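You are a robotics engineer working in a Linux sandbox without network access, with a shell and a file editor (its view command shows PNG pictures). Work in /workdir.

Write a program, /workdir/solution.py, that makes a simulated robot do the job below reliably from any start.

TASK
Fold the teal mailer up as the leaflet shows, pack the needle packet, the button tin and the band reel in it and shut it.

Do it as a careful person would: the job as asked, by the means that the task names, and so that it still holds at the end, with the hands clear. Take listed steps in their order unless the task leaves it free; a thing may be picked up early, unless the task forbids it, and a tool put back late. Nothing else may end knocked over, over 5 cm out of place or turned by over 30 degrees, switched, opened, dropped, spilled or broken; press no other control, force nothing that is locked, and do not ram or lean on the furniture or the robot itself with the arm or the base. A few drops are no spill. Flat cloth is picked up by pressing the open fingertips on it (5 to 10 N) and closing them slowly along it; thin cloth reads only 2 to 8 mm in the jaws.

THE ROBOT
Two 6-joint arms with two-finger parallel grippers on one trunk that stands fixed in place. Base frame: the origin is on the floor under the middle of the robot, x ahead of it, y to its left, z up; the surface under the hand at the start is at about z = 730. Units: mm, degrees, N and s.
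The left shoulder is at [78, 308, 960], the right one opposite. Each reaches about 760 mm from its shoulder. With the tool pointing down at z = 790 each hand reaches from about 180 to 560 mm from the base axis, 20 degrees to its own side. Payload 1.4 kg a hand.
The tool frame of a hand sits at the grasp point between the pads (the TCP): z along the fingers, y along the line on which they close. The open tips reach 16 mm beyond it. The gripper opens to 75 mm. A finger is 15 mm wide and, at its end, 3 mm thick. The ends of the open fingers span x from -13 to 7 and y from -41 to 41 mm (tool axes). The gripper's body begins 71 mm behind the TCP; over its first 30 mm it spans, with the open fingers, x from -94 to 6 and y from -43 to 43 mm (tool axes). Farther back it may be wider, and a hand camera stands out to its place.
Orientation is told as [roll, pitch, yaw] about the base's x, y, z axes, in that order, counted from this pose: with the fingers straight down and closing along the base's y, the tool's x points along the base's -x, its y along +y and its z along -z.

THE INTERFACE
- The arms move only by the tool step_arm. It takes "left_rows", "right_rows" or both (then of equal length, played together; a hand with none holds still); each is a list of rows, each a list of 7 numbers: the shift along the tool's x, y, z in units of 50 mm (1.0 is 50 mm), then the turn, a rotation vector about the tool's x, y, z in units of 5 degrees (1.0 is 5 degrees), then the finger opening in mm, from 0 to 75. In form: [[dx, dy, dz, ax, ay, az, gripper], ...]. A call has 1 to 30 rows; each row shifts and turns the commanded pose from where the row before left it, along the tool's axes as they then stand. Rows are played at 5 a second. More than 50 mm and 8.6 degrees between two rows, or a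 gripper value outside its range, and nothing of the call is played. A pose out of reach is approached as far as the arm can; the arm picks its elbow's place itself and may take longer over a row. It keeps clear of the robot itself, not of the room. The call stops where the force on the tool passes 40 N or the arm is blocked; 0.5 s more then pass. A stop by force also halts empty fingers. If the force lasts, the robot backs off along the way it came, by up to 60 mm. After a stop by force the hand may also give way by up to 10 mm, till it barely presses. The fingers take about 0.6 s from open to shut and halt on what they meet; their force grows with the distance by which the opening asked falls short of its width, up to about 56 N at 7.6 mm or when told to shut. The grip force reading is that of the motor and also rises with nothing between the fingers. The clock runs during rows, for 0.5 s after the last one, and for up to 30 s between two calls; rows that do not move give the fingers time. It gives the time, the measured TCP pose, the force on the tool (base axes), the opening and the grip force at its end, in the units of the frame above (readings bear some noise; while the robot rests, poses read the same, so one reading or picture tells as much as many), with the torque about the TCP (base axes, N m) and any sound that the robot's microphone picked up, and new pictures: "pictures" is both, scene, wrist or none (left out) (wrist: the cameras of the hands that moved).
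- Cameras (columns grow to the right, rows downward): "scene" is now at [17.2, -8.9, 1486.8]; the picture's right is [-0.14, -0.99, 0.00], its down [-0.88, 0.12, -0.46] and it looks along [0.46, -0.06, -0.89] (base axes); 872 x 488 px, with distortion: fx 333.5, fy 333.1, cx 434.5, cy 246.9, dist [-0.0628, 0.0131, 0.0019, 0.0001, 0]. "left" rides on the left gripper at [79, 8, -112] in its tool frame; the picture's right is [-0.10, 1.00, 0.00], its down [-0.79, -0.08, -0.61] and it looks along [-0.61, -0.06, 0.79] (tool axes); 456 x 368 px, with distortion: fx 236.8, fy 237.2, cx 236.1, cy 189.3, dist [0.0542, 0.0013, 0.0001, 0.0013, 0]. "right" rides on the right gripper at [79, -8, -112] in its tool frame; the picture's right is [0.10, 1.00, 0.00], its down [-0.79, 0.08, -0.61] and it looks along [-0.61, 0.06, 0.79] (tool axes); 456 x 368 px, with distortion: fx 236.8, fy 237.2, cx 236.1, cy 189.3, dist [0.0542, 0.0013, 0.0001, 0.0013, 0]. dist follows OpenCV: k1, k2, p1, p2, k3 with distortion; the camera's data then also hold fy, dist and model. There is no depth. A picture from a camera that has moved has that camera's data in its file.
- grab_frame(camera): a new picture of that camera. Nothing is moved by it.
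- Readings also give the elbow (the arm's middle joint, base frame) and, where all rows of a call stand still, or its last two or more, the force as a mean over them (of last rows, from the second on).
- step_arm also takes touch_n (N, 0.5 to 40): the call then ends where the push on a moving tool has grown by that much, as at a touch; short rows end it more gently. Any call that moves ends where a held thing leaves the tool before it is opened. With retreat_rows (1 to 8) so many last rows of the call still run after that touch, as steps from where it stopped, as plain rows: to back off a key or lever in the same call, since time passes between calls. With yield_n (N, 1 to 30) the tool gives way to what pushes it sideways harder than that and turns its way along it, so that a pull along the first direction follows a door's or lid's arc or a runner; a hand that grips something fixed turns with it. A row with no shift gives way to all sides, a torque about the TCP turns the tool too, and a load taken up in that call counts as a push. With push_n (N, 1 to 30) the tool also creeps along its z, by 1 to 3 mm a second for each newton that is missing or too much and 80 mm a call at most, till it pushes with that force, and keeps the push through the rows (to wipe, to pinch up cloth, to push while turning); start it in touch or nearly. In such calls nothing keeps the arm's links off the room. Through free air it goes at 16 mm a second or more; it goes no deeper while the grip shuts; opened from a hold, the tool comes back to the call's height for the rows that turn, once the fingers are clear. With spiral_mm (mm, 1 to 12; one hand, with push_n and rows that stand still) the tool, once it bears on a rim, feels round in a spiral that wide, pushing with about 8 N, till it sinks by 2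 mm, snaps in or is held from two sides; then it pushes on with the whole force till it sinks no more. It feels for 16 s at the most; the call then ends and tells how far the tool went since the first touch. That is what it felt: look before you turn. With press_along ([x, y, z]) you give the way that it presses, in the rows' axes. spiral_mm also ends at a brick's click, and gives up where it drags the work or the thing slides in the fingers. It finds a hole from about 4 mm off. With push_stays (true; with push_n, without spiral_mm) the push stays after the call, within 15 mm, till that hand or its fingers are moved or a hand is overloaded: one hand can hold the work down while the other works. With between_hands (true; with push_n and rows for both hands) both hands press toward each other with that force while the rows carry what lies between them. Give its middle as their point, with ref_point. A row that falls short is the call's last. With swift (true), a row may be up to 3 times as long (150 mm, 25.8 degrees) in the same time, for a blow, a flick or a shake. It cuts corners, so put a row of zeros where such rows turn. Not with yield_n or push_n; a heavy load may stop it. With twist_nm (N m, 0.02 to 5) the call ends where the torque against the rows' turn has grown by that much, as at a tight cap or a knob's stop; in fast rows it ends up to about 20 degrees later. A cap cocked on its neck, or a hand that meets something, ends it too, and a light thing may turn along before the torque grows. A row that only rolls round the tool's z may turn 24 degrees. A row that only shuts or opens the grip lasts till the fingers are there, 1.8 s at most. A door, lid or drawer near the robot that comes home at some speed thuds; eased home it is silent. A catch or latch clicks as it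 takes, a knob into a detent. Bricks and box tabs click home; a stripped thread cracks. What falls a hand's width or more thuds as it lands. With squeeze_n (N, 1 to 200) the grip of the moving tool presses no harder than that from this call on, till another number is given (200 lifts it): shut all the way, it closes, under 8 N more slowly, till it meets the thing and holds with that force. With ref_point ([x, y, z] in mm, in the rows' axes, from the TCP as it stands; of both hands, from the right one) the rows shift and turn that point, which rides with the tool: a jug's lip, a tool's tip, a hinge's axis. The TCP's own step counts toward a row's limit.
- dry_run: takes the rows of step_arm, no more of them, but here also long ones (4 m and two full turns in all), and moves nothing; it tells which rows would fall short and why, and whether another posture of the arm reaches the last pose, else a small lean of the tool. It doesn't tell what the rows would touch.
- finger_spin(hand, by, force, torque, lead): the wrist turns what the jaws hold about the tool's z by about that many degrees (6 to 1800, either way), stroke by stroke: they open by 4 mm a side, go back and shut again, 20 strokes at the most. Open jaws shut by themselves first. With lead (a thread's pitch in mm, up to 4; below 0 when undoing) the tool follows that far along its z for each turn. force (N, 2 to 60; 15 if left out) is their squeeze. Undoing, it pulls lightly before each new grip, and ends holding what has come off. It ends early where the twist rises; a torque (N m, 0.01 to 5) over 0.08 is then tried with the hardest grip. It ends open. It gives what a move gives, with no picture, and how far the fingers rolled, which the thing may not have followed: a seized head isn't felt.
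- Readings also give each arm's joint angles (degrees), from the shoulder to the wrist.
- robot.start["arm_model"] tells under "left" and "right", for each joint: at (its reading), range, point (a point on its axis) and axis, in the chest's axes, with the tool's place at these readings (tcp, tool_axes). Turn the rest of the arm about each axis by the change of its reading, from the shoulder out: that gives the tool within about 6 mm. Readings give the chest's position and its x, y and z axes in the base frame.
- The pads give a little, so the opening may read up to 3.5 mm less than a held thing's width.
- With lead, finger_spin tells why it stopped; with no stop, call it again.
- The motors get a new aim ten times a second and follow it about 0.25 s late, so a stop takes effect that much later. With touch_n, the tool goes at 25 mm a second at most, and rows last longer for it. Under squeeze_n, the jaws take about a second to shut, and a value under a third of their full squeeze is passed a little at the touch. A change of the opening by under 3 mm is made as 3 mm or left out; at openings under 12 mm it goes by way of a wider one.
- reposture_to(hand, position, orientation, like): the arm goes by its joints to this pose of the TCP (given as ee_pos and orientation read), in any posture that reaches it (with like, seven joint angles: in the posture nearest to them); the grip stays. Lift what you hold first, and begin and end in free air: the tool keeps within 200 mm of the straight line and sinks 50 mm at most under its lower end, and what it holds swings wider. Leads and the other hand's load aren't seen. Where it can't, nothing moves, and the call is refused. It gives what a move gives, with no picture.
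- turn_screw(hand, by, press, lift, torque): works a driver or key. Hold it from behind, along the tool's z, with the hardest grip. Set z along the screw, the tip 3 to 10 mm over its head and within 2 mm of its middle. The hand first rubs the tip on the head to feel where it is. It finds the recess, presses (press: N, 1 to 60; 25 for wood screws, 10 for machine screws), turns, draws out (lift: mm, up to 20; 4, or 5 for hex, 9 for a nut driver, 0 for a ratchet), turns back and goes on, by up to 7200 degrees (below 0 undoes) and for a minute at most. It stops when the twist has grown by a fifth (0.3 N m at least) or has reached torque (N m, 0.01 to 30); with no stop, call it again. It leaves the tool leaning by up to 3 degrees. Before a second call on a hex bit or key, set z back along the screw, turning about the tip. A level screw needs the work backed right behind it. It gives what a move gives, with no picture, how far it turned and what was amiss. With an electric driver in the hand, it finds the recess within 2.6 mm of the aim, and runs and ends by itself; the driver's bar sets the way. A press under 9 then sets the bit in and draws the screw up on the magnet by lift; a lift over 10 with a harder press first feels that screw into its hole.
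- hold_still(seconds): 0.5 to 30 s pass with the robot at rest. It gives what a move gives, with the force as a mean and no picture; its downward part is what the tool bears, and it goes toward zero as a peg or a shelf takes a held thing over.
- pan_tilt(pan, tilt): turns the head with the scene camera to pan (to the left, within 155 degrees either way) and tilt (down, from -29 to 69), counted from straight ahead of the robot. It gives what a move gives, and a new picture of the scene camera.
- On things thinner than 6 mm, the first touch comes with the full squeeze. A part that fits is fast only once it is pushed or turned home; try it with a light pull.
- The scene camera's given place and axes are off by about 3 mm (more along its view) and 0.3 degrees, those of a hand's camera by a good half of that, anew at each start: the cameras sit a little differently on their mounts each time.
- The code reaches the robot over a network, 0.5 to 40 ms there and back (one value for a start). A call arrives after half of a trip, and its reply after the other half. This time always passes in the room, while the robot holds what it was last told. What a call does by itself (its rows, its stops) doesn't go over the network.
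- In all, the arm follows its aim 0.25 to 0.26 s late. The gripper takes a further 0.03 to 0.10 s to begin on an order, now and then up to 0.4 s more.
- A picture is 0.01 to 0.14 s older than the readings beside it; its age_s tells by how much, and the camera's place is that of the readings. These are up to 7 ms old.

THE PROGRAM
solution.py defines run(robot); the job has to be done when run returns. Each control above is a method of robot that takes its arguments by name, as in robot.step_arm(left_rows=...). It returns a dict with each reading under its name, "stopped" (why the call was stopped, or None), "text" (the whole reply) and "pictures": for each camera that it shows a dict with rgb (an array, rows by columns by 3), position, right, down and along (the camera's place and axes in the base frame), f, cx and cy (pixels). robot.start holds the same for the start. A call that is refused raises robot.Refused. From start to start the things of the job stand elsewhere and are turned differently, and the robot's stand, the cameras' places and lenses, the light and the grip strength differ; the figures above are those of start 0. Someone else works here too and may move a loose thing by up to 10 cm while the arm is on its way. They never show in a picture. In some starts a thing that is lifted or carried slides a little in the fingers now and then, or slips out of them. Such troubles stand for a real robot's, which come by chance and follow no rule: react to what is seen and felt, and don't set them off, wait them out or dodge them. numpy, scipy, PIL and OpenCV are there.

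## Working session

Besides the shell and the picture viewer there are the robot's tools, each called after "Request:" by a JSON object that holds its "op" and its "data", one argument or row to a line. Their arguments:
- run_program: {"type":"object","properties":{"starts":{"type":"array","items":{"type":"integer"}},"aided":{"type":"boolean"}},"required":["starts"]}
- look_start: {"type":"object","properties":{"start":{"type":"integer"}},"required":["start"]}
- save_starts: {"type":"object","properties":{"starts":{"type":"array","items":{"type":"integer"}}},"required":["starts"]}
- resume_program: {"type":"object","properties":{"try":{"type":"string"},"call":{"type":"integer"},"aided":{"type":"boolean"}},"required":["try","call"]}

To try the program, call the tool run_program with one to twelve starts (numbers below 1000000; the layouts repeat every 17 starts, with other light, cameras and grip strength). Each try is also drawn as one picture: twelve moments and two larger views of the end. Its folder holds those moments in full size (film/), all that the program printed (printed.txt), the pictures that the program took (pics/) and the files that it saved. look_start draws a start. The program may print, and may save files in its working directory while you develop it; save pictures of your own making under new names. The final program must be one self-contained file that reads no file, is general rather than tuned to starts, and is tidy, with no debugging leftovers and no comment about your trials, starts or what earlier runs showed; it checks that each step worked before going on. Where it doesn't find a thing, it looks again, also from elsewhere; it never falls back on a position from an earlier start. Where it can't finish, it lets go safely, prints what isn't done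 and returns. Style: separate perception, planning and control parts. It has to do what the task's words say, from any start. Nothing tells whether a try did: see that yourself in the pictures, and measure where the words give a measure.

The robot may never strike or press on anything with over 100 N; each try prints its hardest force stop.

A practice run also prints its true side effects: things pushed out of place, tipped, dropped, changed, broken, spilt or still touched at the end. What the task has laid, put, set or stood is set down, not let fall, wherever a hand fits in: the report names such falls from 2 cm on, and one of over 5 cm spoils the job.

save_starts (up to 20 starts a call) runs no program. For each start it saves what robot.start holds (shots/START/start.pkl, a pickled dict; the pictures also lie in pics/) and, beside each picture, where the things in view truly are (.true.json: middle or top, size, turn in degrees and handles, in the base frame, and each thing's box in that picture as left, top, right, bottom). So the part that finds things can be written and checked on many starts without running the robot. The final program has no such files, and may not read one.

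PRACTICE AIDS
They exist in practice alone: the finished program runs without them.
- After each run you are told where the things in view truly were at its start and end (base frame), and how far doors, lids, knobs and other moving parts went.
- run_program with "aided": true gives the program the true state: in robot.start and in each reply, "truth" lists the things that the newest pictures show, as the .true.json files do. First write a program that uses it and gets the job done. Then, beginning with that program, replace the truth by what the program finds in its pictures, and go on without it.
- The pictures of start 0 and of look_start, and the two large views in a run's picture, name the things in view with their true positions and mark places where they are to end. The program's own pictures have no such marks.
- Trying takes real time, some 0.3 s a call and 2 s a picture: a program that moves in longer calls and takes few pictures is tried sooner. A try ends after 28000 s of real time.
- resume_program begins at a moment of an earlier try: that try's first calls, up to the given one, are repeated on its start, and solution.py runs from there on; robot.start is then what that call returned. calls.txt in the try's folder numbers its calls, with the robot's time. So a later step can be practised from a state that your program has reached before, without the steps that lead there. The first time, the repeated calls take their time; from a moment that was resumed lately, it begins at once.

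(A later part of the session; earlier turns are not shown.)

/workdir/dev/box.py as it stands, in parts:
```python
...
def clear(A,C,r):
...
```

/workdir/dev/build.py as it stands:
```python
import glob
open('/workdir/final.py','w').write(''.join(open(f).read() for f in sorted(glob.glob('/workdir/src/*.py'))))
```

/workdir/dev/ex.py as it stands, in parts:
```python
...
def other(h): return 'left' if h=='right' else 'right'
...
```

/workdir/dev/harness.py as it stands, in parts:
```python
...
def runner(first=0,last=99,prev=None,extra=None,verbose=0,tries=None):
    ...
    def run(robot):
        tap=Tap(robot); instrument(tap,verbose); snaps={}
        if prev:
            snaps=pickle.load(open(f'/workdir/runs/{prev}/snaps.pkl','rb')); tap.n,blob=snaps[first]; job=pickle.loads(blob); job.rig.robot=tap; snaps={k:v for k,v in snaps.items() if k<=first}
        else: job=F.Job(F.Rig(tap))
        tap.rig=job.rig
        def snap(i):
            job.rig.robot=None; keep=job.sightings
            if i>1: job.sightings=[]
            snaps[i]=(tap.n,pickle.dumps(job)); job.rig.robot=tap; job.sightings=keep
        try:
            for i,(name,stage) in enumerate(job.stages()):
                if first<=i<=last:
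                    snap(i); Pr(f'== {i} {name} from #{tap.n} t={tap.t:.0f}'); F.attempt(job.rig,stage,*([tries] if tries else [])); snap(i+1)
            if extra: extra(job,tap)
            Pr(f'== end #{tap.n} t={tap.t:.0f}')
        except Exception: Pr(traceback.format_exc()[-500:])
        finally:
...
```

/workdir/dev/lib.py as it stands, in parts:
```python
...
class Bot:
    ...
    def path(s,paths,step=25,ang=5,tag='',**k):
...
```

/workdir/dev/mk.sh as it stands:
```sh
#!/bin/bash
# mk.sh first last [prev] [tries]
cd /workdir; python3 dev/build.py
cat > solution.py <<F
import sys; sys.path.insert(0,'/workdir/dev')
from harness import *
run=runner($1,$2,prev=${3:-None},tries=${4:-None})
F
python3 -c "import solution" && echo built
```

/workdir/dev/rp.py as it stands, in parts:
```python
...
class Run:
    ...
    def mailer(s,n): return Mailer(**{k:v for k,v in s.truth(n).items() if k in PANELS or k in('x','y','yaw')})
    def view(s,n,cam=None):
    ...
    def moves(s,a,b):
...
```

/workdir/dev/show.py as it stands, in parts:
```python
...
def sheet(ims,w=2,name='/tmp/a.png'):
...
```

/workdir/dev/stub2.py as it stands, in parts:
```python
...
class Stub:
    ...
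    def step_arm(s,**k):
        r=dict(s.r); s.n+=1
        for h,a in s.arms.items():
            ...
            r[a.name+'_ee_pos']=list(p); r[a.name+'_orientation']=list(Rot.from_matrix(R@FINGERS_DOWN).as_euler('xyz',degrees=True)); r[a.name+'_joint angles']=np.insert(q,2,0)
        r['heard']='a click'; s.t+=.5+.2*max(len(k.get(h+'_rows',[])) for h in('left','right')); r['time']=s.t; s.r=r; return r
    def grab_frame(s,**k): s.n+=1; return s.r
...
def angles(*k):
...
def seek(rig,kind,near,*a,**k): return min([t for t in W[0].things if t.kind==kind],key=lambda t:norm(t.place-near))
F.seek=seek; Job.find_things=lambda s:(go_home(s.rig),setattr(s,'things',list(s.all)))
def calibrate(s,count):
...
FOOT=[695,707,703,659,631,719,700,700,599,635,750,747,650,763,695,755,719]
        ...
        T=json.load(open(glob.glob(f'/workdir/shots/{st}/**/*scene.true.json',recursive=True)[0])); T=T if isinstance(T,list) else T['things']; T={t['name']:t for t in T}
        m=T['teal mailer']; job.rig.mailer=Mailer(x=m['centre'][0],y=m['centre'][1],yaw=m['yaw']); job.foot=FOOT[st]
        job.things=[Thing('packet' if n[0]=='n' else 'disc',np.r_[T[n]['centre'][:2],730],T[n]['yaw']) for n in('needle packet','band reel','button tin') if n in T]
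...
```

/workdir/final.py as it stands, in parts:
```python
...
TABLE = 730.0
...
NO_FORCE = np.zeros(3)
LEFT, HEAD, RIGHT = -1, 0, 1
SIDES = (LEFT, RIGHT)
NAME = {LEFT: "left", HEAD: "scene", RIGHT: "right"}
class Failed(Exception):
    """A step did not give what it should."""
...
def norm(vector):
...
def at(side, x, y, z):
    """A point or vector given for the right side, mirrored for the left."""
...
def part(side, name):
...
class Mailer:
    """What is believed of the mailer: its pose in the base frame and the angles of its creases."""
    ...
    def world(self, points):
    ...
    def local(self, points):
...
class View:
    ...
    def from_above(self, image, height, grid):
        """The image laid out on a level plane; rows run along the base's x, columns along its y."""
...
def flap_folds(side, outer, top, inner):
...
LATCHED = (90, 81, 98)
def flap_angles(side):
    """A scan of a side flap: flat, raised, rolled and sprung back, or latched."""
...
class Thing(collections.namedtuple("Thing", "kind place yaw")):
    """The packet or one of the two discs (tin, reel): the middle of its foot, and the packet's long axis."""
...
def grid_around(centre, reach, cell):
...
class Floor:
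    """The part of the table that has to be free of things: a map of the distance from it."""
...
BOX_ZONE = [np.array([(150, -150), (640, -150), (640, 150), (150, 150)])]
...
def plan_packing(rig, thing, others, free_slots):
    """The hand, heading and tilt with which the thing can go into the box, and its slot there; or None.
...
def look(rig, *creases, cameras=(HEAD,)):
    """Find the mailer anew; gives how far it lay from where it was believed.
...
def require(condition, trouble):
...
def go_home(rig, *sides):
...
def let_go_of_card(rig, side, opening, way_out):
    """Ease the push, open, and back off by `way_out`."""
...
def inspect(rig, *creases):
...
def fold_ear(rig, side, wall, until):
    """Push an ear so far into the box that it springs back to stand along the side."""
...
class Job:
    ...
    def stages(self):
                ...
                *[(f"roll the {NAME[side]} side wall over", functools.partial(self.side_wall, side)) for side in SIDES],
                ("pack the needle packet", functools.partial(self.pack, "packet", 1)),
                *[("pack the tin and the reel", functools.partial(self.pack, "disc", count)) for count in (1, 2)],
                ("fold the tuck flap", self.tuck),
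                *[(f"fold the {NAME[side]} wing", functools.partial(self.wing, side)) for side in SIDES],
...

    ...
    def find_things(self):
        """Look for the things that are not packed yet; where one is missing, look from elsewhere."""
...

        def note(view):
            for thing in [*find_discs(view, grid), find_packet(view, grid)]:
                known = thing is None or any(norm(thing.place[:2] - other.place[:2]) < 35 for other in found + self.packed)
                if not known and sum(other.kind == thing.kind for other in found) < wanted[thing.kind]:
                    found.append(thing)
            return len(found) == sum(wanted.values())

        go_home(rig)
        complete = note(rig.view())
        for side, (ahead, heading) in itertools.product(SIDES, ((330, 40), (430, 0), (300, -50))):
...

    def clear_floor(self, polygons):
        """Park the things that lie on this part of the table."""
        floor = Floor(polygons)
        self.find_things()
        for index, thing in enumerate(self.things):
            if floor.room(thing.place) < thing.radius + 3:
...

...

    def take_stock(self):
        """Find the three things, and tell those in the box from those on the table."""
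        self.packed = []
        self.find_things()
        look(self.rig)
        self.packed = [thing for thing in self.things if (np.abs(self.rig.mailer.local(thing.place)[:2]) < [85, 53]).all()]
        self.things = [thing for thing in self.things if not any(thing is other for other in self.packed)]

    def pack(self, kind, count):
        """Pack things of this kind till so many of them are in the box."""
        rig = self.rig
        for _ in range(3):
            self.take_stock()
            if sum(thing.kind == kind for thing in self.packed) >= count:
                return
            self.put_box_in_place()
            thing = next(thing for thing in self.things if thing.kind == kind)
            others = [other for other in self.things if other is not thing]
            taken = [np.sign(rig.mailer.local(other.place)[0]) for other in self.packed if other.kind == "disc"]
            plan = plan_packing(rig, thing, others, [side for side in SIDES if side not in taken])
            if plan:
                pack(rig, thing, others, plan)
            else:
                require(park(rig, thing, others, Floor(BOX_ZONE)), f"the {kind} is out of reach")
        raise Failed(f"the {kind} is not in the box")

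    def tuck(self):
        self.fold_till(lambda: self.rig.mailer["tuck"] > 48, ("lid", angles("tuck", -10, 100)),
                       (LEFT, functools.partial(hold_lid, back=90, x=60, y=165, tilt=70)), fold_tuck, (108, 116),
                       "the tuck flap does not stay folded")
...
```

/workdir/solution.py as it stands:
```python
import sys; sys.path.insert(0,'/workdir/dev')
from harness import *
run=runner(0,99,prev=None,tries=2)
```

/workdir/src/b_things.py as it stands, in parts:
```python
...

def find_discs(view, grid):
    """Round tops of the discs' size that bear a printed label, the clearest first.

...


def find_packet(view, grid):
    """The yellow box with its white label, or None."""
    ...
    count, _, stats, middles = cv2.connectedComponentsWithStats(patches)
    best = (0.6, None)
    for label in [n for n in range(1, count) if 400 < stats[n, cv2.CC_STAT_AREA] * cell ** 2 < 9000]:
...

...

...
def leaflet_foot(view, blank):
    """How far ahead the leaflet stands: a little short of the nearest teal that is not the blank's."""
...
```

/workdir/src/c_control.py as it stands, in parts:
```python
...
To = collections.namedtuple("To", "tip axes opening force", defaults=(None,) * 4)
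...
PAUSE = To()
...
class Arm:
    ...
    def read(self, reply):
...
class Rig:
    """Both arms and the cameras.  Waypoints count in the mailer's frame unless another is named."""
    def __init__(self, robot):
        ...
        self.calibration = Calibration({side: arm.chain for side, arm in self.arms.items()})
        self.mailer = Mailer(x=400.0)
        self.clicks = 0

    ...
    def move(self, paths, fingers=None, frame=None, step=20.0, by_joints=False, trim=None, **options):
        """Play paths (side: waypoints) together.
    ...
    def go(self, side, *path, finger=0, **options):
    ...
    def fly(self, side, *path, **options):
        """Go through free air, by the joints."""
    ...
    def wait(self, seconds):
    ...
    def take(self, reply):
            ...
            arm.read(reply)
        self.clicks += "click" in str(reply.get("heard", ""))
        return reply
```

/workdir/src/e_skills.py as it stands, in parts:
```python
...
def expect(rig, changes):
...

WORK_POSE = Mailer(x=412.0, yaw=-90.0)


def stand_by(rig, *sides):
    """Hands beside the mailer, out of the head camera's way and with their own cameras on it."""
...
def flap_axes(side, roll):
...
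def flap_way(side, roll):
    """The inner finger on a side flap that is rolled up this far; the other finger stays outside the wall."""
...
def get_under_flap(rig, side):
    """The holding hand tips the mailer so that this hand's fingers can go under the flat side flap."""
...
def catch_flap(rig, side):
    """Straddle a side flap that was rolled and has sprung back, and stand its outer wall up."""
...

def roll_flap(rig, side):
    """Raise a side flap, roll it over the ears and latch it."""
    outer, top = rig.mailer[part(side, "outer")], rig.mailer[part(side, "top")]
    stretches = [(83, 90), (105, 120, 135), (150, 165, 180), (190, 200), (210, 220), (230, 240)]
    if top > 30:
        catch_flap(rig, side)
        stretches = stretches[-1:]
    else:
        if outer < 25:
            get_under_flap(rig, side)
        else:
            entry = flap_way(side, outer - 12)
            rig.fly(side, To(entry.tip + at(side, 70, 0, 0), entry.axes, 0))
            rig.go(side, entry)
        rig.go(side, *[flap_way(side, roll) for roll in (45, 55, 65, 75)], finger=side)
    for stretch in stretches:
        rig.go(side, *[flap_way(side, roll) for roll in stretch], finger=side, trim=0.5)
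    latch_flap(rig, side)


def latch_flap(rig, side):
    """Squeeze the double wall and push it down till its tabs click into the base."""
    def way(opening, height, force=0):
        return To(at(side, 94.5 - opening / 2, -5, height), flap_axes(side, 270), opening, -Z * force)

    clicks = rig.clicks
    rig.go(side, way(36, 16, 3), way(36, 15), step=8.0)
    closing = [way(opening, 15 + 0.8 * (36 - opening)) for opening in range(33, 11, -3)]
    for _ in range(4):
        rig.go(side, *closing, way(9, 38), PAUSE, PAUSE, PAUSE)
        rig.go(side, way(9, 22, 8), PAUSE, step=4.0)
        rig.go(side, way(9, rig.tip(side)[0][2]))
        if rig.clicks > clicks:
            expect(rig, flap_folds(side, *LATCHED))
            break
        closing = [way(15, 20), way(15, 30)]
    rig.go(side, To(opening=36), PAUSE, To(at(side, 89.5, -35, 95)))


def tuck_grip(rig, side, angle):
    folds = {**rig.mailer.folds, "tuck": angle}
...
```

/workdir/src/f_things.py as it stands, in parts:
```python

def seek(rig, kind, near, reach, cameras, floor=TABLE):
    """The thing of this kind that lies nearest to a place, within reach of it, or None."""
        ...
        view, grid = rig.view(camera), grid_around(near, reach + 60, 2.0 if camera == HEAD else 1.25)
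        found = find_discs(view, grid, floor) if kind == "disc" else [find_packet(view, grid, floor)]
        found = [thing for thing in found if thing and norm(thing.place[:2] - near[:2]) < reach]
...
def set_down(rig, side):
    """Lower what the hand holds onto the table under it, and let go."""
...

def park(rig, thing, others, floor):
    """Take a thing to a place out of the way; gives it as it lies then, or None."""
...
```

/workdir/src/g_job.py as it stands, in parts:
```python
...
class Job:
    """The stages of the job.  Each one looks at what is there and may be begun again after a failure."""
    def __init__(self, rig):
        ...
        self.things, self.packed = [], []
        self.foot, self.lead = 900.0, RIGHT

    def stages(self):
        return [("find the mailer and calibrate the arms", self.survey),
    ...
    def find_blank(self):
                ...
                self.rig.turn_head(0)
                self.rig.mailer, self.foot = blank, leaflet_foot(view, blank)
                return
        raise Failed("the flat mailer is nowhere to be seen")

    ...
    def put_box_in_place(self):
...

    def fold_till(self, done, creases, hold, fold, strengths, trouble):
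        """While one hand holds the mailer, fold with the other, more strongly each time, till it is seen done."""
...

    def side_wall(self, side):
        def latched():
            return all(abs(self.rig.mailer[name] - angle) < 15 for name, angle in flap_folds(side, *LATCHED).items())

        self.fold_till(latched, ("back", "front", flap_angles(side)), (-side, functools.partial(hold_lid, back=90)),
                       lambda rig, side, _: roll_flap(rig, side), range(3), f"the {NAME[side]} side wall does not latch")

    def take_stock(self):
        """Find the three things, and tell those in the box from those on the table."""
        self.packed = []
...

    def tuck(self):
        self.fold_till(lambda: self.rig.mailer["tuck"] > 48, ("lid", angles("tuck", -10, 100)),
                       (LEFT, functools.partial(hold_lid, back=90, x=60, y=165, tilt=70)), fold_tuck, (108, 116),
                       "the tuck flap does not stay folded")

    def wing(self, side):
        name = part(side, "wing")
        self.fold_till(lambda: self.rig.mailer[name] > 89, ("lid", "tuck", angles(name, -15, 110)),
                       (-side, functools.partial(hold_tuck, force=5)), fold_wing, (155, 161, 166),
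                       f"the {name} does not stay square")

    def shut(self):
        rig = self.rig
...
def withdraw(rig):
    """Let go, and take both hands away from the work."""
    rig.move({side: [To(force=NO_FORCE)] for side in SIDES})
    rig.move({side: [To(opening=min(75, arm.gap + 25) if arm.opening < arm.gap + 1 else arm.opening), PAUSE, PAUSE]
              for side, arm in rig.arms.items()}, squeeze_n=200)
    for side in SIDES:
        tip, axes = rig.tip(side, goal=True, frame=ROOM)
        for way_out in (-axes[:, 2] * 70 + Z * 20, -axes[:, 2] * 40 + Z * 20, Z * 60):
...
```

View /tmp/a.png

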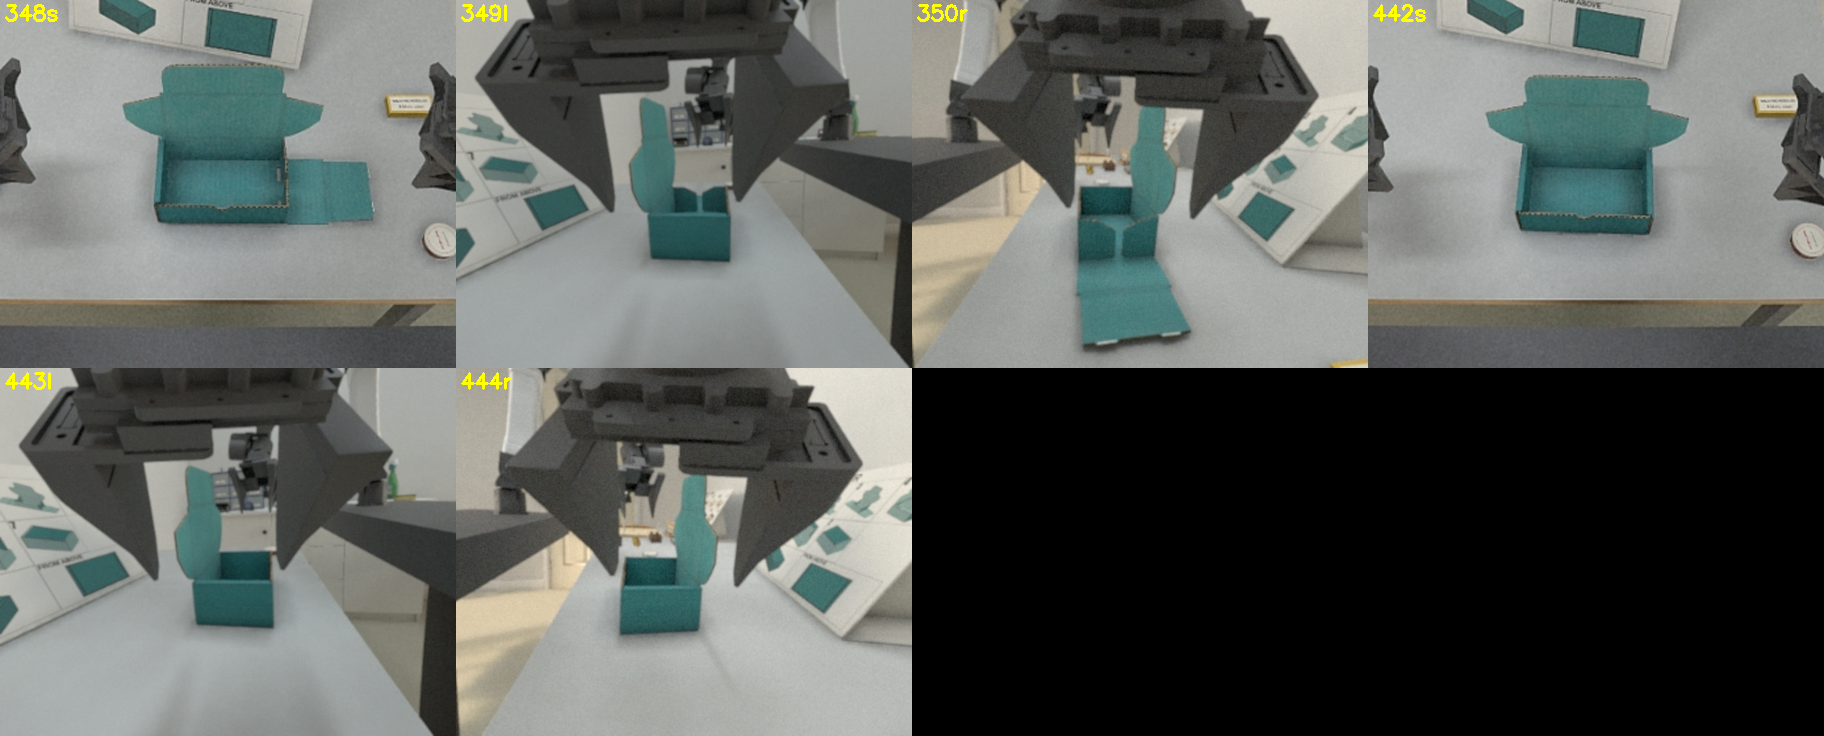

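```bash
cd /workdir; python3 - <<'E'
p='src/b_things.py'; s=open(p).read()
s=s.replace("best = (0.6, None)","best = (0.66, None)")
open(p,'w').write(s)

p='src/c_control.py'; s=open(p).read()
s=s.replace('''self.clicks += "click" in str(reply.get("heard", ""))''','''self.clicks += str(reply.get("heard", "")).count("click")''')
s=s.replace('''        self.mailer = Mailer(x=400.0)
''','''        self.mailer = self.work_pose = Mailer(x=400.0, yaw=-90.0)
''')
open(p,'w').write(s)

p='src/e_skills.py'; s=open(p).read()
s=s.replace('''WORK_POSE = Mailer(x=412.0, yaw=-90.0)


''','').replace("WORK_POSE","rig.work_pose")
old=s[s.index('def roll_flap'):s.index('def tuck_grip')]
new='''def roll_flap(rig, side):
    """Raise a side flap, roll it over the ears and latch it."""
    outer, top = rig.mailer[part(side, "outer")], rig.mailer[part(side, "top")]
    stretches = [(83, 90), (105, 120, 135), (150, 165, 180), (190, 200), (210, 220), (230, 240)]
    if outer > 80:
        rig.fly(side, To(at(side, 110, -45, 110), flap_axes(side, 270), 36))
        rig.go(side, To(at(side, 89.5, -35, 95)), To(at(side, 89.5, -12, 40)))
        stretches = []
    elif top > 30:
        catch_flap(rig, side)
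        stretches = stretches[-1:]
    else:
        if outer < 25:
            get_under_flap(rig, side)
        else:
            entry = flap_way(side, outer - 12)
            rig.fly(side, To(entry.tip + at(side, 70, 0, 0), entry.axes, 0))
            rig.go(side, entry)
        rig.go(side, *[flap_way(side, roll) for roll in (45, 55, 65, 75)], finger=side)
    for stretch in stretches:
        rig.go(side, *[flap_way(side, roll) for roll in stretch], finger=side, trim=0.5)
    latch_flap(rig, side)


def latch_flap(rig, side):
    """Squeeze the double wall and push it down till both its tabs click into the base."""
    def way(opening, height, force=0):
        return To(at(side, 94.5 - opening / 2, -5, height), flap_axes(side, 270), opening, -Z * force)

    clicks = rig.clicks
    rig.go(side, way(36, 16, 3), way(36, 15), step=8.0)
    closing = [way(opening, 15 + 0.8 * (36 - opening)) for opening in range(33, 11, -3)]
    for _ in range(4):
        rig.go(side, *closing, way(9, 38), PAUSE, PAUSE, PAUSE)
        rig.go(side, way(9, 22, 8), PAUSE, step=4.0)
        rig.go(side, way(9, rig.tip(side)[0][2]))
        if rig.clicks >= clicks + 2:
            expect(rig, flap_folds(side, *LATCHED))
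            break
        closing = [way(15, 20), way(15, 30)]
    rig.go(side, To(opening=36), PAUSE, To(at(side, 89.5, -35, 95)))
    if rig.clicks > clicks:
        rig.go(side, To(at(side, 89.5, -15, 85), opening=0), To(at(side, 89.5, -5, 70)), To(force=-Z * 14))
        rig.wait(8)
        rig.go(side, To(force=NO_FORCE), To(at(side, 100, -35, 100)))


'''
s=s.replace(old,new)
open(p,'w').write(s)

p='src/f_things.py'; s=open(p).read()
s=s.replace("def seek(rig, kind, near, reach, cameras, floor=TABLE):","def seek(rig, kind, near, reach, cameras):").replace("find_discs(view, grid, floor)","find_discs(view, grid)").replace("find_packet(view, grid, floor)","find_packet(view, grid)")
s=s.replace('''def park(rig''','''def put_back(rig, side):
    """Set what the hand holds down on the table, beside the box if it is over that."""
    tip, _ = rig.tip(side, goal=True)
    if rig.mailer["front"] > 45 and abs(tip[0]) < 170 and abs(tip[1]) < 110:
        rig.go(side, To(np.r_[tip[:2], 90]), To(at(side, 190, -25, 90)))
    set_down(rig, side)


def park(rig''')
open(p,'w').write(s)

p='src/g_job.py'; s=open(p).read()
s=s.replace("WORK_POSE","rig.work_pose")
s=s.replace('''                self.rig.mailer, self.foot = blank, leaflet_foot(view, blank)
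''','''                self.rig.mailer, self.foot = blank, leaflet_foot(view, blank)
                self.rig.work_pose = Mailer(x=float(np.clip(self.foot - 225, 378, 412)), yaw=-90.0)
''')
old=s[s.index('    def side_wall'):s.index('    def take_stock')]
new='''    def side_wall(self, side):
        rig = self.rig
        clicks = self.clicks_before.setdefault(side, rig.clicks)
        self.fold_till(lambda: rig.mailer[part(side, "outer")] > 80 and rig.clicks >= clicks + 2,
                       ("back", "front", flap_angles(side)), (-side, functools.partial(hold_lid, back=90)),
                       lambda rig, side, _: roll_flap(rig, side), range(2), f"the {NAME[side]} side wall does not latch")
        expect(rig, flap_folds(side, *LATCHED))

'''
s=s.replace(old,new).replace("        self.foot, self.lead = 900.0, RIGHT\n","        self.foot, self.lead = 900.0, RIGHT\n        self.clicks_before = {}\n")
s=s.replace('''    rig.move({side: [To(force=NO_FORCE)] for side in SIDES})
''','''    rig.move({side: [To(force=NO_FORCE)] for side in SIDES})
    for side, arm in rig.arms.items():
        if arm.opening < 1 and arm.gap > 25:
            put_back(rig, side)
''')
open(p,'w').write(s)

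p='dev/stub2.py'; s=open(p).read()
s=s.replace("r['heard']='a click'","r['heard']='click, click'").replace("job.foot=FOOT[st]","job.foot=FOOT[st]; job.rig.work_pose=Mailer(x=float(np.clip(job.foot-225,378,412)),yaw=-90.)")
open(p,'w').write(s)
p='dev/harness.py'; s=open(p).read()
s=s.replace("job.rig.robot=tap; snaps={k:v for k,v in snaps.items() if k<=first}","job.rig.robot=tap; snaps={k:v for k,v in snaps.items() if k<=first}; fresh=F.Job(F.Rig(tap)); job.__dict__={**fresh.__dict__,**job.__dict__}; job.rig.__dict__={**fresh.rig.__dict__,'work_pose':F.Mailer(x=412.,yaw=-90.),**job.rig.__dict__}")
open(p,'w').write(s)
E
python3 dev/build.py; python3 dev/t6.py | head -3; python3 dev/stub2.py 4 99 8 4; ALL=1 python3 dev/stub2.py 8 8 3 | grep latch
```

```text
MISS 067_1#161l needle packet [ 551. -318.  738.] 1.0
MISS 068_3#230l needle packet [ 554. -309.  738.] 1.0
MISS 068_3#414r button tin [416. 369. 738.] 1.0
8 419 862; 4 394 828; 
<lambda>:2035 fold_ear:1551 l:joint=5@5/6s8 r:joint=5@5/6s8
fold_till:2026 fold_tuck:1683 r:joint=2@0/2s8
roll_flap:1628 latch_flap:1637 l:left front ear=1@4/5s3
roll_flap:1628 latch_flap:1640 l:left front ear=1@3/12s3
roll_flap:1628 latch_flap:1641 l:left front ear=1@6/7s3
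roll_flap:1628 latch_flap:1642 l:left front ear=1@5/6s3
```

```bash
cd /workdir; python3 - <<'E'
p='src/g_job.py'; s=open(p).read()
old=s[s.index('    def fold_till'):s.index('    def take_stock')]
new='''    def fold_till(self, done, creases, hold, fold, strengths):
        """While one hand holds the mailer, fold with the other, more strongly each time; tells whether it is seen done."""
        rig, (side, grip) = self.rig, hold
        inspect(rig, *creases)
        for strength in strengths:
            if done():
                break
            if grip is not hold_front_wall:
                self.put_box_in_place()
            way_out = grip(rig, side)
            fold(rig, -side, strength)
            let_go_of_card(rig, side, 42, way_out)
            inspect(rig, *creases)
        return done()

    def ear(self, side, wall):
        name = part(side, wall + " ear")
        grip = hold_front_wall if wall == "front" else functools.partial(hold_lid, back=86)
        require(self.fold_till(lambda: self.rig.mailer[name] > 79, ("back", "front", angles(name, -45, 110)), (-side, grip),
                               lambda rig, side, until: fold_ear(rig, side, wall, until), (143, 149, 155)),
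                f"the {name} does not stay in")

    def side_wall(self, side):
        """A side wall that is latched stays upright, and its two tabs have clicked."""
        rig, name, clicks = self.rig, part(side, "outer"), self.rig.clicks
        self.fold_till(lambda: rig.mailer[name] > 80 and rig.clicks >= clicks + 2, ("back", "front", flap_angles(side)),
                       (-side, functools.partial(hold_lid, back=90)), lambda rig, side, _: roll_flap(rig, side), range(2))
        require(rig.mailer[name] > 80, f"the {NAME[side]} side wall does not latch")
        expect(rig, flap_folds(side, *LATCHED))

'''
s=s.replace(old,new).replace("        self.clicks_before = {}\n","")
old=s[s.index('    def tuck(self)'):s.index('    def shut(self)')]
new='''    def tuck(self):
        require(self.fold_till(lambda: self.rig.mailer["tuck"] > 48, ("lid", angles("tuck", -10, 100)),
                               (LEFT, functools.partial(hold_lid, back=90, x=60, y=165, tilt=70)), fold_tuck, (108, 116)),
                "the tuck flap does not stay folded")

    def wing(self, side):
        name = part(side, "wing")
        require(self.fold_till(lambda: self.rig.mailer[name] > 89, ("lid", "tuck", angles(name, -15, 110)),
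                               (-side, functools.partial(hold_tuck, force=5)), fold_wing, (155, 161, 166)),
                f"the {name} does not stay square")

'''
s=s.replace(old,new)
open(p,'w').write(s)
E
dev/mk.sh 8 99 "'068_start3'" 2; python3 dev/stub2.py 8 99 3
```

```text
built
3 402 836; 
```

Request:
{"op": "resume_program", "data": {
  "try": "068_start3",
  "call": 316,
  "aided": true
}}

```text
start 3: the program ran to its end; ended at 930 s after 193 calls; force stops 0; side effects: none; picture: runs/069_start3/film.png
truly, at the start (base frame, mm): teal mailer middle [383.0, 81.0, 731.0], turned -59.0 degrees; needle packet middle [554.0, -309.0, 738.0], turned -90.0 degrees; teal mailer inside top [387.0, 83.0, 733.0], turned -59.0 degrees; button tin middle [416.0, 369.0, 738.0], turned 20.0 degrees; band reel middle [426.0, -190.0, 738.0], turned 31.0 degrees; teal mailer right front ear middle [369.0, -60.0, 731.0], turned to -0.0 degrees (shut 90.0, open 0.0); teal mailer left outer wall middle [320.0, 188.0, 731.0], turned to -0.0 degrees (shut 90.0, open 0.0); teal mailer left front ear middle [253.0, 136.0, 731.0], turned to -0.0 degrees (shut 90.0, open 0.0); teal mailer front wall middle [310.0, 37.0, 731.0], turned to 0.0 degrees (shut 90.0, open 0.0); teal mailer left wall top middle [302.0, 218.0, 731.0], turned to 0.0 degrees (shut 90.0, open 0.0); teal mailer right outer wall middle [447.0, -27.0, 731.0], turned to -0.0 degrees (shut 90.0, open 0.0); teal mailer right wall top middle [465.0, -57.0, 731.0], turned to 0.0 degrees (shut 90.0, open 0.0); teal mailer left inner wall middle [284.0, 248.0, 731.0], turned to 0.0 degrees (shut 90.0, open 0.0); teal mailer right inner wall middle [482.0, -86.0, 731.0], turned to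 0.0 degrees (shut 90.0, open 0.0); teal mailer left back ear middle [398.0, 222.0, 731.0], turned to 0.0 degrees (shut 90.0, open 0.0); teal mailer back wall middle [457.0, 125.0, 731.0], turned to -0.0 degrees (shut 90.0, open 0.0)
truly, at the end (base frame, mm): teal mailer middle [388.0, -2.0, 731.0], turned -92.0 degrees; needle packet middle [387.0, -4.0, 741.0], turned -2.0 degrees; teal mailer inside top [392.0, -2.0, 733.0], turned -92.0 degrees; button tin middle [404.0, 42.0, 741.0], turned -83.0 degrees; band reel middle [400.0, -49.0, 741.0], turned 102.0 degrees; frame riser middle [315.0, 566.0, 737.0], turned 90.0 degrees; wing nut middle [385.0, 566.0, 739.0], turned 16.0 degrees; frame riser middle [315.0, 624.0, 737.0], turned 90.0 degrees; wing nut middle [385.0, 624.0, 739.0], turned 4.0 degrees; teal mailer right lid wing middle [441.0, -109.0, 847.0], turned to 0.1 degrees (shut 90.0, open 0.0); teal mailer left lid wing middle [447.0, 102.0, 847.0], turned to 0.2 degrees (shut 90.0, open 0.0); teal mailer right wall top middle [385.0, -92.0, 795.0], turned to 89.9 degrees (shut 90.0, open 0.0); teal mailer left wall top middle [390.0, 88.0, 795.0], turned to 82.3 degrees (shut 90.0, open 0.0); frame riser middle [315.0, 682.0, 737.0], turned 90.0 degrees; wing nut middle [385.0, 682.0, 739.0], turned -8.0 degrees; heddle block middle [475.0, 665.0, 751.0], turned -84.0 degrees
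truly, parts that move: teal mailer right front ear turns from 90 (shut) to 0 (open) degrees: -0 at the start, -30.4 to 145.5 on the way, 89.5 at the end; teal mailer left outer wall turns from 90 (shut) to 0 (open) degrees: -0 at the start, -3.8 to 90.4 on the way, 89.6 at the end; teal mailer left front ear turns from 90 (shut) to 0 (open) degrees: -0 at the start, -30.4 to 147.9 on the way, 89.5 at the end; teal mailer front wall turns from 90 (shut) to 0 (open) degrees: 0 at the start, 0 to 149.9 on the way, 89 at the end; teal mailer left wall top turns from 90 (shut) to 0 (open) degrees: 0 at the start, -0.8 to 98.6 on the way, 82.3 at the end; teal mailer right outer wall turns from 90 (shut) to 0 (open) degrees: -0 at the start, -0.5 to 90.4 on the way, 89.6 at the end; teal mailer right wall top turns from 90 (shut) to 0 (open) degrees: 0 at the start, -0.7 to 99.8 on the way, 89.9 at the end; teal mailer left inner wall turns from 90 (shut) to 0 (open) degrees: 0 at the start, 0 to 110.3 on the way, 97 at the end
not all of the things are to be seen; trying again
not all of the things are to be seen; giving up
```

```bash
cd /workdir; cat runs/069_start3/out.txt | cut -c1-170; python3 - <<'E'
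import sys; sys.path.insert(0,'/workdir/dev')
from rp import *
r=Run('069_start3')
for e in r.log:
    if 'latch_flap' in e['where'] or 'pack:' in e['where'].split()[-1:][0] if e['where'] else 0: r.moves(e['n'],e['n'])
print([e['n'] for e in r.log if 'find_things' in e['where'] and e['call']=='grab_frame'])
E
```

```text
== 8 roll the left side wall over from #316 t=0
#320 inspect (407,-1,-91) d(1,1,0) F=90/nan B=86/nan lo=1/0 lt=-2/-1 li=-1/0
#322 approach (408,-1,-91) d(2,1,0) B=86/nan
#326 hold_lid (408,-1,-91) d(2,1,0) B=89/88
#340 STOP stopped in row 12 (left hand): the held thing left the tool; the commanded pose is now the measured one <lambda>:2040 roll_flap:1628 latch_flap:1640
#340 NOTE stopped in row 12 (left hand) the held thing left the tool; the commanded pose is now the measured one
#342 NOTE heard click, click
#353 inspect (402,-1,-90) d(2,0,1) F=89/88 B=89/89 lo=89/90 lt=91/82 li=82/97
== 9 roll the right side wall over from #353 t=682
#357 inspect (401,-0,-91) d(1,1,0) F=90/88 B=89/89 ro=3/1 rt=-2/1 ri=-1/1
#359 approach (402,-0,-91) d(2,1,0) B=90/89
#363 hold_lid (401,0,-91) d(3,0,-0) B=90/89
#377 STOP stopped in row 10 (right hand): the held thing left the tool; the commanded pose is now the measured one <lambda>:2040 roll_flap:1628 latch_flap:1640
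#377 NOTE heard click, click
#377 NOTE stopped in row 10 (right hand) the held thing left the tool; the commanded pose is now the measured one
#390 inspect (391,-1,-91) d(1,1,-0) F=90/89 B=90/89 ro=89/90 rt=77/90 ri=80/89
== 10 pack the needle packet from #390 t=756
#393 take_stock (392,-1,-91) d(2,1,-0) rt=81/90 ri=98/89
#402 pack (392,-1,-91) d(2,1,-0) rt=81/90 ri=98/89
#410 take_stock (392,-1,-91) d(2,1,-0) rt=81/90 ri=98/89
== 11 pack the tin and the reel from #410 t=798
#413 take_stock (392,-1,-91) d(2,1,-0) rt=81/90 ri=98/89
#422 pack (392,-1,-91) d(2,1,-0) rt=81/90 ri=98/89
#430 take_stock (391,-1,-92) d(3,1,0) rt=81/90 ri=98/90
== 12 pack the tin and the reel from #430 t=828
#433 take_stock (391,-1,-92) d(3,1,0) rt=81/90 ri=98/90
#442 pack (391,-1,-92) d(3,1,0) rt=81/90 ri=98/90
#473 >>> not all of the things are to be seen; trying again
#504 >>> not all of the things are to be seen; giving up
Traceback (most recent call last):
  File "/workdir/dev/harness.py", line 69, in run
    snap(i); Pr(f'== {i} {name} from #{tap.n} t={tap.t:.0f}'); F.attempt(job.rig,stage,*([tries] if tries else [])); snap(i+1)
                                                               ~~~~~~~~~^^^^^^^^^^^^^^^^^^^^^^^^^^^^^^^^^^^^^^^^^^^
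  File "/workdir/final.py", line 2121, in attempt
    raise Failed("no try is left")
final.Failed: no try is left

339 latch_flap:1637 l [-76.4  -4.9  14.1] e[ 0.1  0.1 -0.9] F[ 0.2  0.4 -0.3] o33
340 latch_flap:1640 
341 after_stop:992 l [-90.4  -5.5  34.1] e[-0.3 -0.5 -3.8] F[-0.2 -1.   1.9] o9
342 latch_flap:1641 l [-89.7  -5.1  23.1] e[ 0.4 -0.   1.2] F[-0.1  0.  -7.8] o9
343 latch_flap:1642 l [-90.9  -6.   22.4] e[-0.9 -0.9 -0.7] F[-0.2 -0.6  1.3] o9
344 latch_flap:1647 l [-89.5 -34.5  95.1] e[0.1 0.5 0.2] F[-0.1 -0.3  0.5] o36
345 latch_flap:1649 l [-89.4  -7.5  69.7] e[ 0.1 -2.4 -0.2] F[ -0.    1.  -14.7] o0
346 latch_flap:1650 
347 latch_flap:1651 l [-99.8 -33.9 101.5] e[0.2 1.2 1.5] F[-0.2 -0.3  0.7] o0
376 latch_flap:1637 r [74.6 -6.4 12.2] e[-1.9 -1.3 -2.8] F[ 0.1  0.4 -0.3] o36
377 latch_flap:1640 
378 after_stop:992 r [ 92.7 -10.9  32.5] e[ 2.6 -5.8 -5.4] F[ 0.1 -0.1  1.2] o9
379 latch_flap:1641 r [ 91.3 -12.6  17.3] e[ 1.2 -7.5 -4.6] F[ 0.4  0.4 -7. ] o10
380 latch_flap:1642 r [ 93.6 -12.5  16.5] e[ 3.5 -7.5 -0.8] F[-0.3  1.8 -1. ] o9
381 latch_flap:1647 r [ 90.5 -35.5  95. ] e[ 0.9 -0.4 -0. ] F[-0.1  0.1 -0.1] o36
382 latch_flap:1649 r [87.2 -9.3 69.5] e[-2.3 -4.3 -0.5] F[  0.2   1.4 -15. ] o0
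383 latch_flap:1650 
384 latch_flap:1651 r [ 98.8 -33.9 101.3] e[-1.3  1.1  1.4] F[-0.1  0.6 -0.8] o0
403 pack:1856 r [  0.5 -10.5  84.6] e[ 0.4 -0.5 -1.5] F[-0.3  0.6 -0.5] o35
404 pack:1858 r [ 1.6 -5.6 53.3] e[ 1.6 -0.4 -1.6] F[ 0.3 -0.8  1.6] o35
405 pack:1860 r [ 2.1  0.3 10.8] e[ 2.  -1.7 -0.2] F[-0.2  0.   0.1] o35
406 pack:1861 r [ 2.7 -0.3  6.7] e[ 2.6 -2.2 -1.3] F[ 0.1 -0.4  0.8] o35
407 pack:1862 r [189.6 -25.5 126. ] e[-0.4 -0.5  1.1] F[ 0.1  0.4 -0.5] o43
423 pack:1856 r [52.2 -0.4 89.4] e[ 1.1 -1.3 -0.8] F[-0.1  0.2  0.2] o51
424 pack:1858 r [50.9  4.5 59.9] e[-0.2 -1.3  0.9] F[-0.1  0.6 -0.5] o51
425 pack:1860 r [48.8 10.5 14.4] e[ 2.8 -2.4 -0.7] F[ 0.  -0.1  1.5] o51
426 pack:1861 r [48.6 10.7 12.2] e[ 2.6 -2.2 -0. ] F[ 0.  -0.   0.9] o51
427 pack:1862 r [190.2 -25.  126.5] e[0.2 0.1 1.5] F[-0.   0.5 -1. ] o58
443 pack:1856 l [-53.8  -0.4  84.5] e[-2.7 -1.4 -5.6] F[ 0.2 -0.7  1.6] o48
444 pack:1858 l [-54.    5.5  56.2] e[-2.9 -0.2 -2.8] F[ 0.5 -0.9  2. ] o48
445 pack:1860 l [-48.7  13.5  14.5] e[-2.6  0.6 -0.7] F[ 0.7 -0.3  0.4] o48
446 pack:1861 l [-48.2  13.9  11. ] e[-2.1  1.  -1.2] F[ 0.4  0.  -0.4] o48
447 pack:1862 l [-192.2  -24.6  123.4] e[-2.2  0.5 -1.5] F[ 0.6 -0.6  0.5] o58
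[392, 409, 412, 429, 432, 449, 451, 452, 455, 456, 459, 460, 463, 464, 467, 468, 471, 472, 480, 482, 483, 486, 487, 490, 491, 494, 495, 498, 499, 502, 503]
```

```bash
cd /workdir; cat > /tmp/r3.py <<'E'
import sys; sys.path.insert(0,'/workdir/dev')
from rp import *
r=Run('069_start3'); ims=[]
for n in (429,449,452):
    v=r.view(n); m=r.mailer(n)
    grid=grid_around(m.origin,110,0.4); rgb=v.from_above(v.rgb,749,grid)
    ims.append((255*(rgb/255)**.7).astype(np.uint8)[::-1,::-1].copy())
    g=np.meshgrid(np.arange(150.0, 760, 2), np.arange(-620.0, 520, 2), indexing="ij")
    print(find_discs(v,g),find_packet(v,g))
sheet(ims,3)
E
python3 /tmp/r3.py
```

```text
[Thing(kind='disc', place=array([403.2, -49.5, 730. ]), yaw=0.0), Thing(kind='disc', place=array([416.8, 367.1, 730. ]), yaw=0.0)] Thing(kind='packet', place=array([393.6,  -4. , 730. ]), yaw=np.float64(177.44301250136152))
[Thing(kind='disc', place=array([407.1,  43.5, 730. ]), yaw=0.0), Thing(kind='disc', place=array([403.1, -49.4, 730. ]), yaw=0.0)] None
[Thing(kind='disc', place=array([407. ,  43.5, 730. ]), yaw=0.0), Thing(kind='disc', place=array([403.2, -49.5, 730. ]), yaw=0.0)] None
```

View /tmp/a.png

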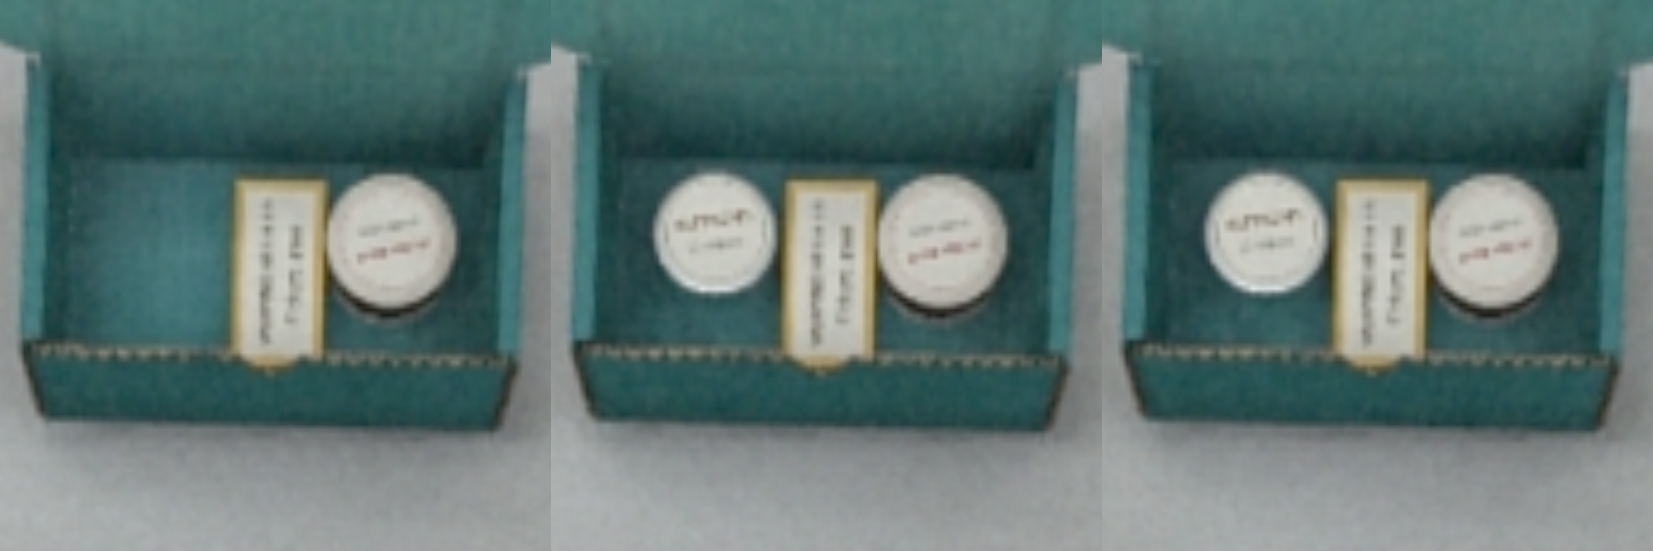

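```bash
cd /workdir; python3 - <<'E'
p='src/e_skills.py'; s=open(p).read()
old=s[s.index("    if rig.clicks > clicks:\n"):s.index('def tuck_grip')]
s=s.replace(old,"\n\n")
open(p,'w').write(s)
p='src/g_job.py'; s=open(p).read()
old=s[s.index('    def take_stock'):s.index('    def tuck(self)')]
new='''    def take_stock(self):
        """Find the things that were not known to be packed, and note those of them that lie in the box."""
        rig = self.rig
        go_home(rig)
        look(rig)
        self.find_things()
        inside = [(np.abs(rig.mailer.local(thing.place)[:2]) < [85, 53]).all() for thing in self.things]
        self.packed += [Thing(thing.kind, rig.mailer.local(thing.place), thing.yaw - rig.mailer.yaw)
                        for thing in itertools.compress(self.things, inside)]
        self.things = [thing for thing, packed in zip(self.things, inside) if not packed]

    def pack(self):
        """Pack the packet, then the discs."""
        rig = self.rig
        for _ in range(8):
            self.take_stock()
            if not self.things:
                return
            self.put_box_in_place()
            thing, *others = sorted(self.things, key=lambda thing: thing.kind != "packet")
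            taken = [np.sign(other.place[0]) for other in self.packed if other.kind == "disc"]
            plan = plan_packing(rig, thing, others, [side for side in SIDES if side not in taken])
            if plan:
                pack(rig, thing, others, plan)
            else:
                require(park(rig, thing, others, Floor(BOX_ZONE)), f"the {thing.kind} is out of reach")
        raise Failed("not all of the things are in the box")

'''
s=s.replace(old,new)
old=s[s.index('                ("pack the needle packet"'):s.index('                ("fold the tuck flap"')]
s=s.replace(old,'                ("pack the needle packet, the button tin and the band reel", self.pack),\n')
old=s[s.index('        def note(view):'):s.index('        complete = note(rig.view())')]
new='''        def note(view):
            for thing in filter(None, [*find_discs(view, grid), find_packet(view, grid)]):
                known = [other.place for other in found] + [rig.mailer.world(other.place) for other in self.packed]
                if (all(norm(thing.place - place) > 30 for place in known)
                        and sum(other.kind == thing.kind for other in found) < wanted[thing.kind]):
                    found.append(thing)
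            return len(found) == sum(wanted.values())

'''
s=s.replace(old,new)
s=s.replace('''        floor = Floor(polygons)
        self.find_things()''','''        floor = Floor(polygons)
        go_home(self.rig)
        self.find_things()''')
open(p,'w').write(s)
p='dev/stub2.py'; s=open(p).read()
s=s.replace("Job.find_things=lambda s:(go_home(s.rig),setattr(s,'things',list(s.all)))","Job.find_things=lambda s:setattr(s,'things',[t for t in s.all if not any(norm(s.rig.mailer.world(o.place)-t.place)<20 for o in s.packed)])")
open(p,'w').write(s)
E
dev/mk.sh 10 99 "'069_start3'" 2; python3 dev/stub2.py 8 99 3; python3 - <<'E'
import sys; sys.path.insert(0,'/workdir/dev')
from rp import *
import final
r=Run('069_start3')
pm=final.peak_middle
S=[]
def spy(*a):
    o=pm(*a); S.append(o[0]); return o
final.peak_middle=spy
g=np.meshgrid(np.arange(150.0, 760, 2), np.arange(-620.0, 520, 2), indexing="ij")
for n in (392,409,429,449):
    S.clear(); p=find_packet(r.view(n),g); print(n,p,max(S))
r=Run('068_start9')
for n in (599,616): S.clear(); p=find_packet(r.view(n),g); print(n,p,max(S))
E
```

```text
built
3 394 822; 
392 Thing(kind='packet', place=array([ 555.1, -306.1,  730. ]), yaw=np.float64(90.0399651540452)) 0.9434869885444641
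409 Thing(kind='packet', place=array([395.,  -4., 730.]), yaw=np.float64(-1.176808685098891)) 0.7903687357902527
429 Thing(kind='packet', place=array([393.6,  -4. , 730. ]), yaw=np.float64(177.44301250136152)) 0.7986878752708435
449 None 0.6425234079360962
599 Thing(kind='packet', place=array([ 508.8, -395.8,  730. ]), yaw=np.float64(27.42394058272638)) 0.9269006252288818
616 Thing(kind='packet', place=array([401.4, -10. , 730. ]), yaw=np.float64(3.7246310135184983)) 0.8515834808349609
```

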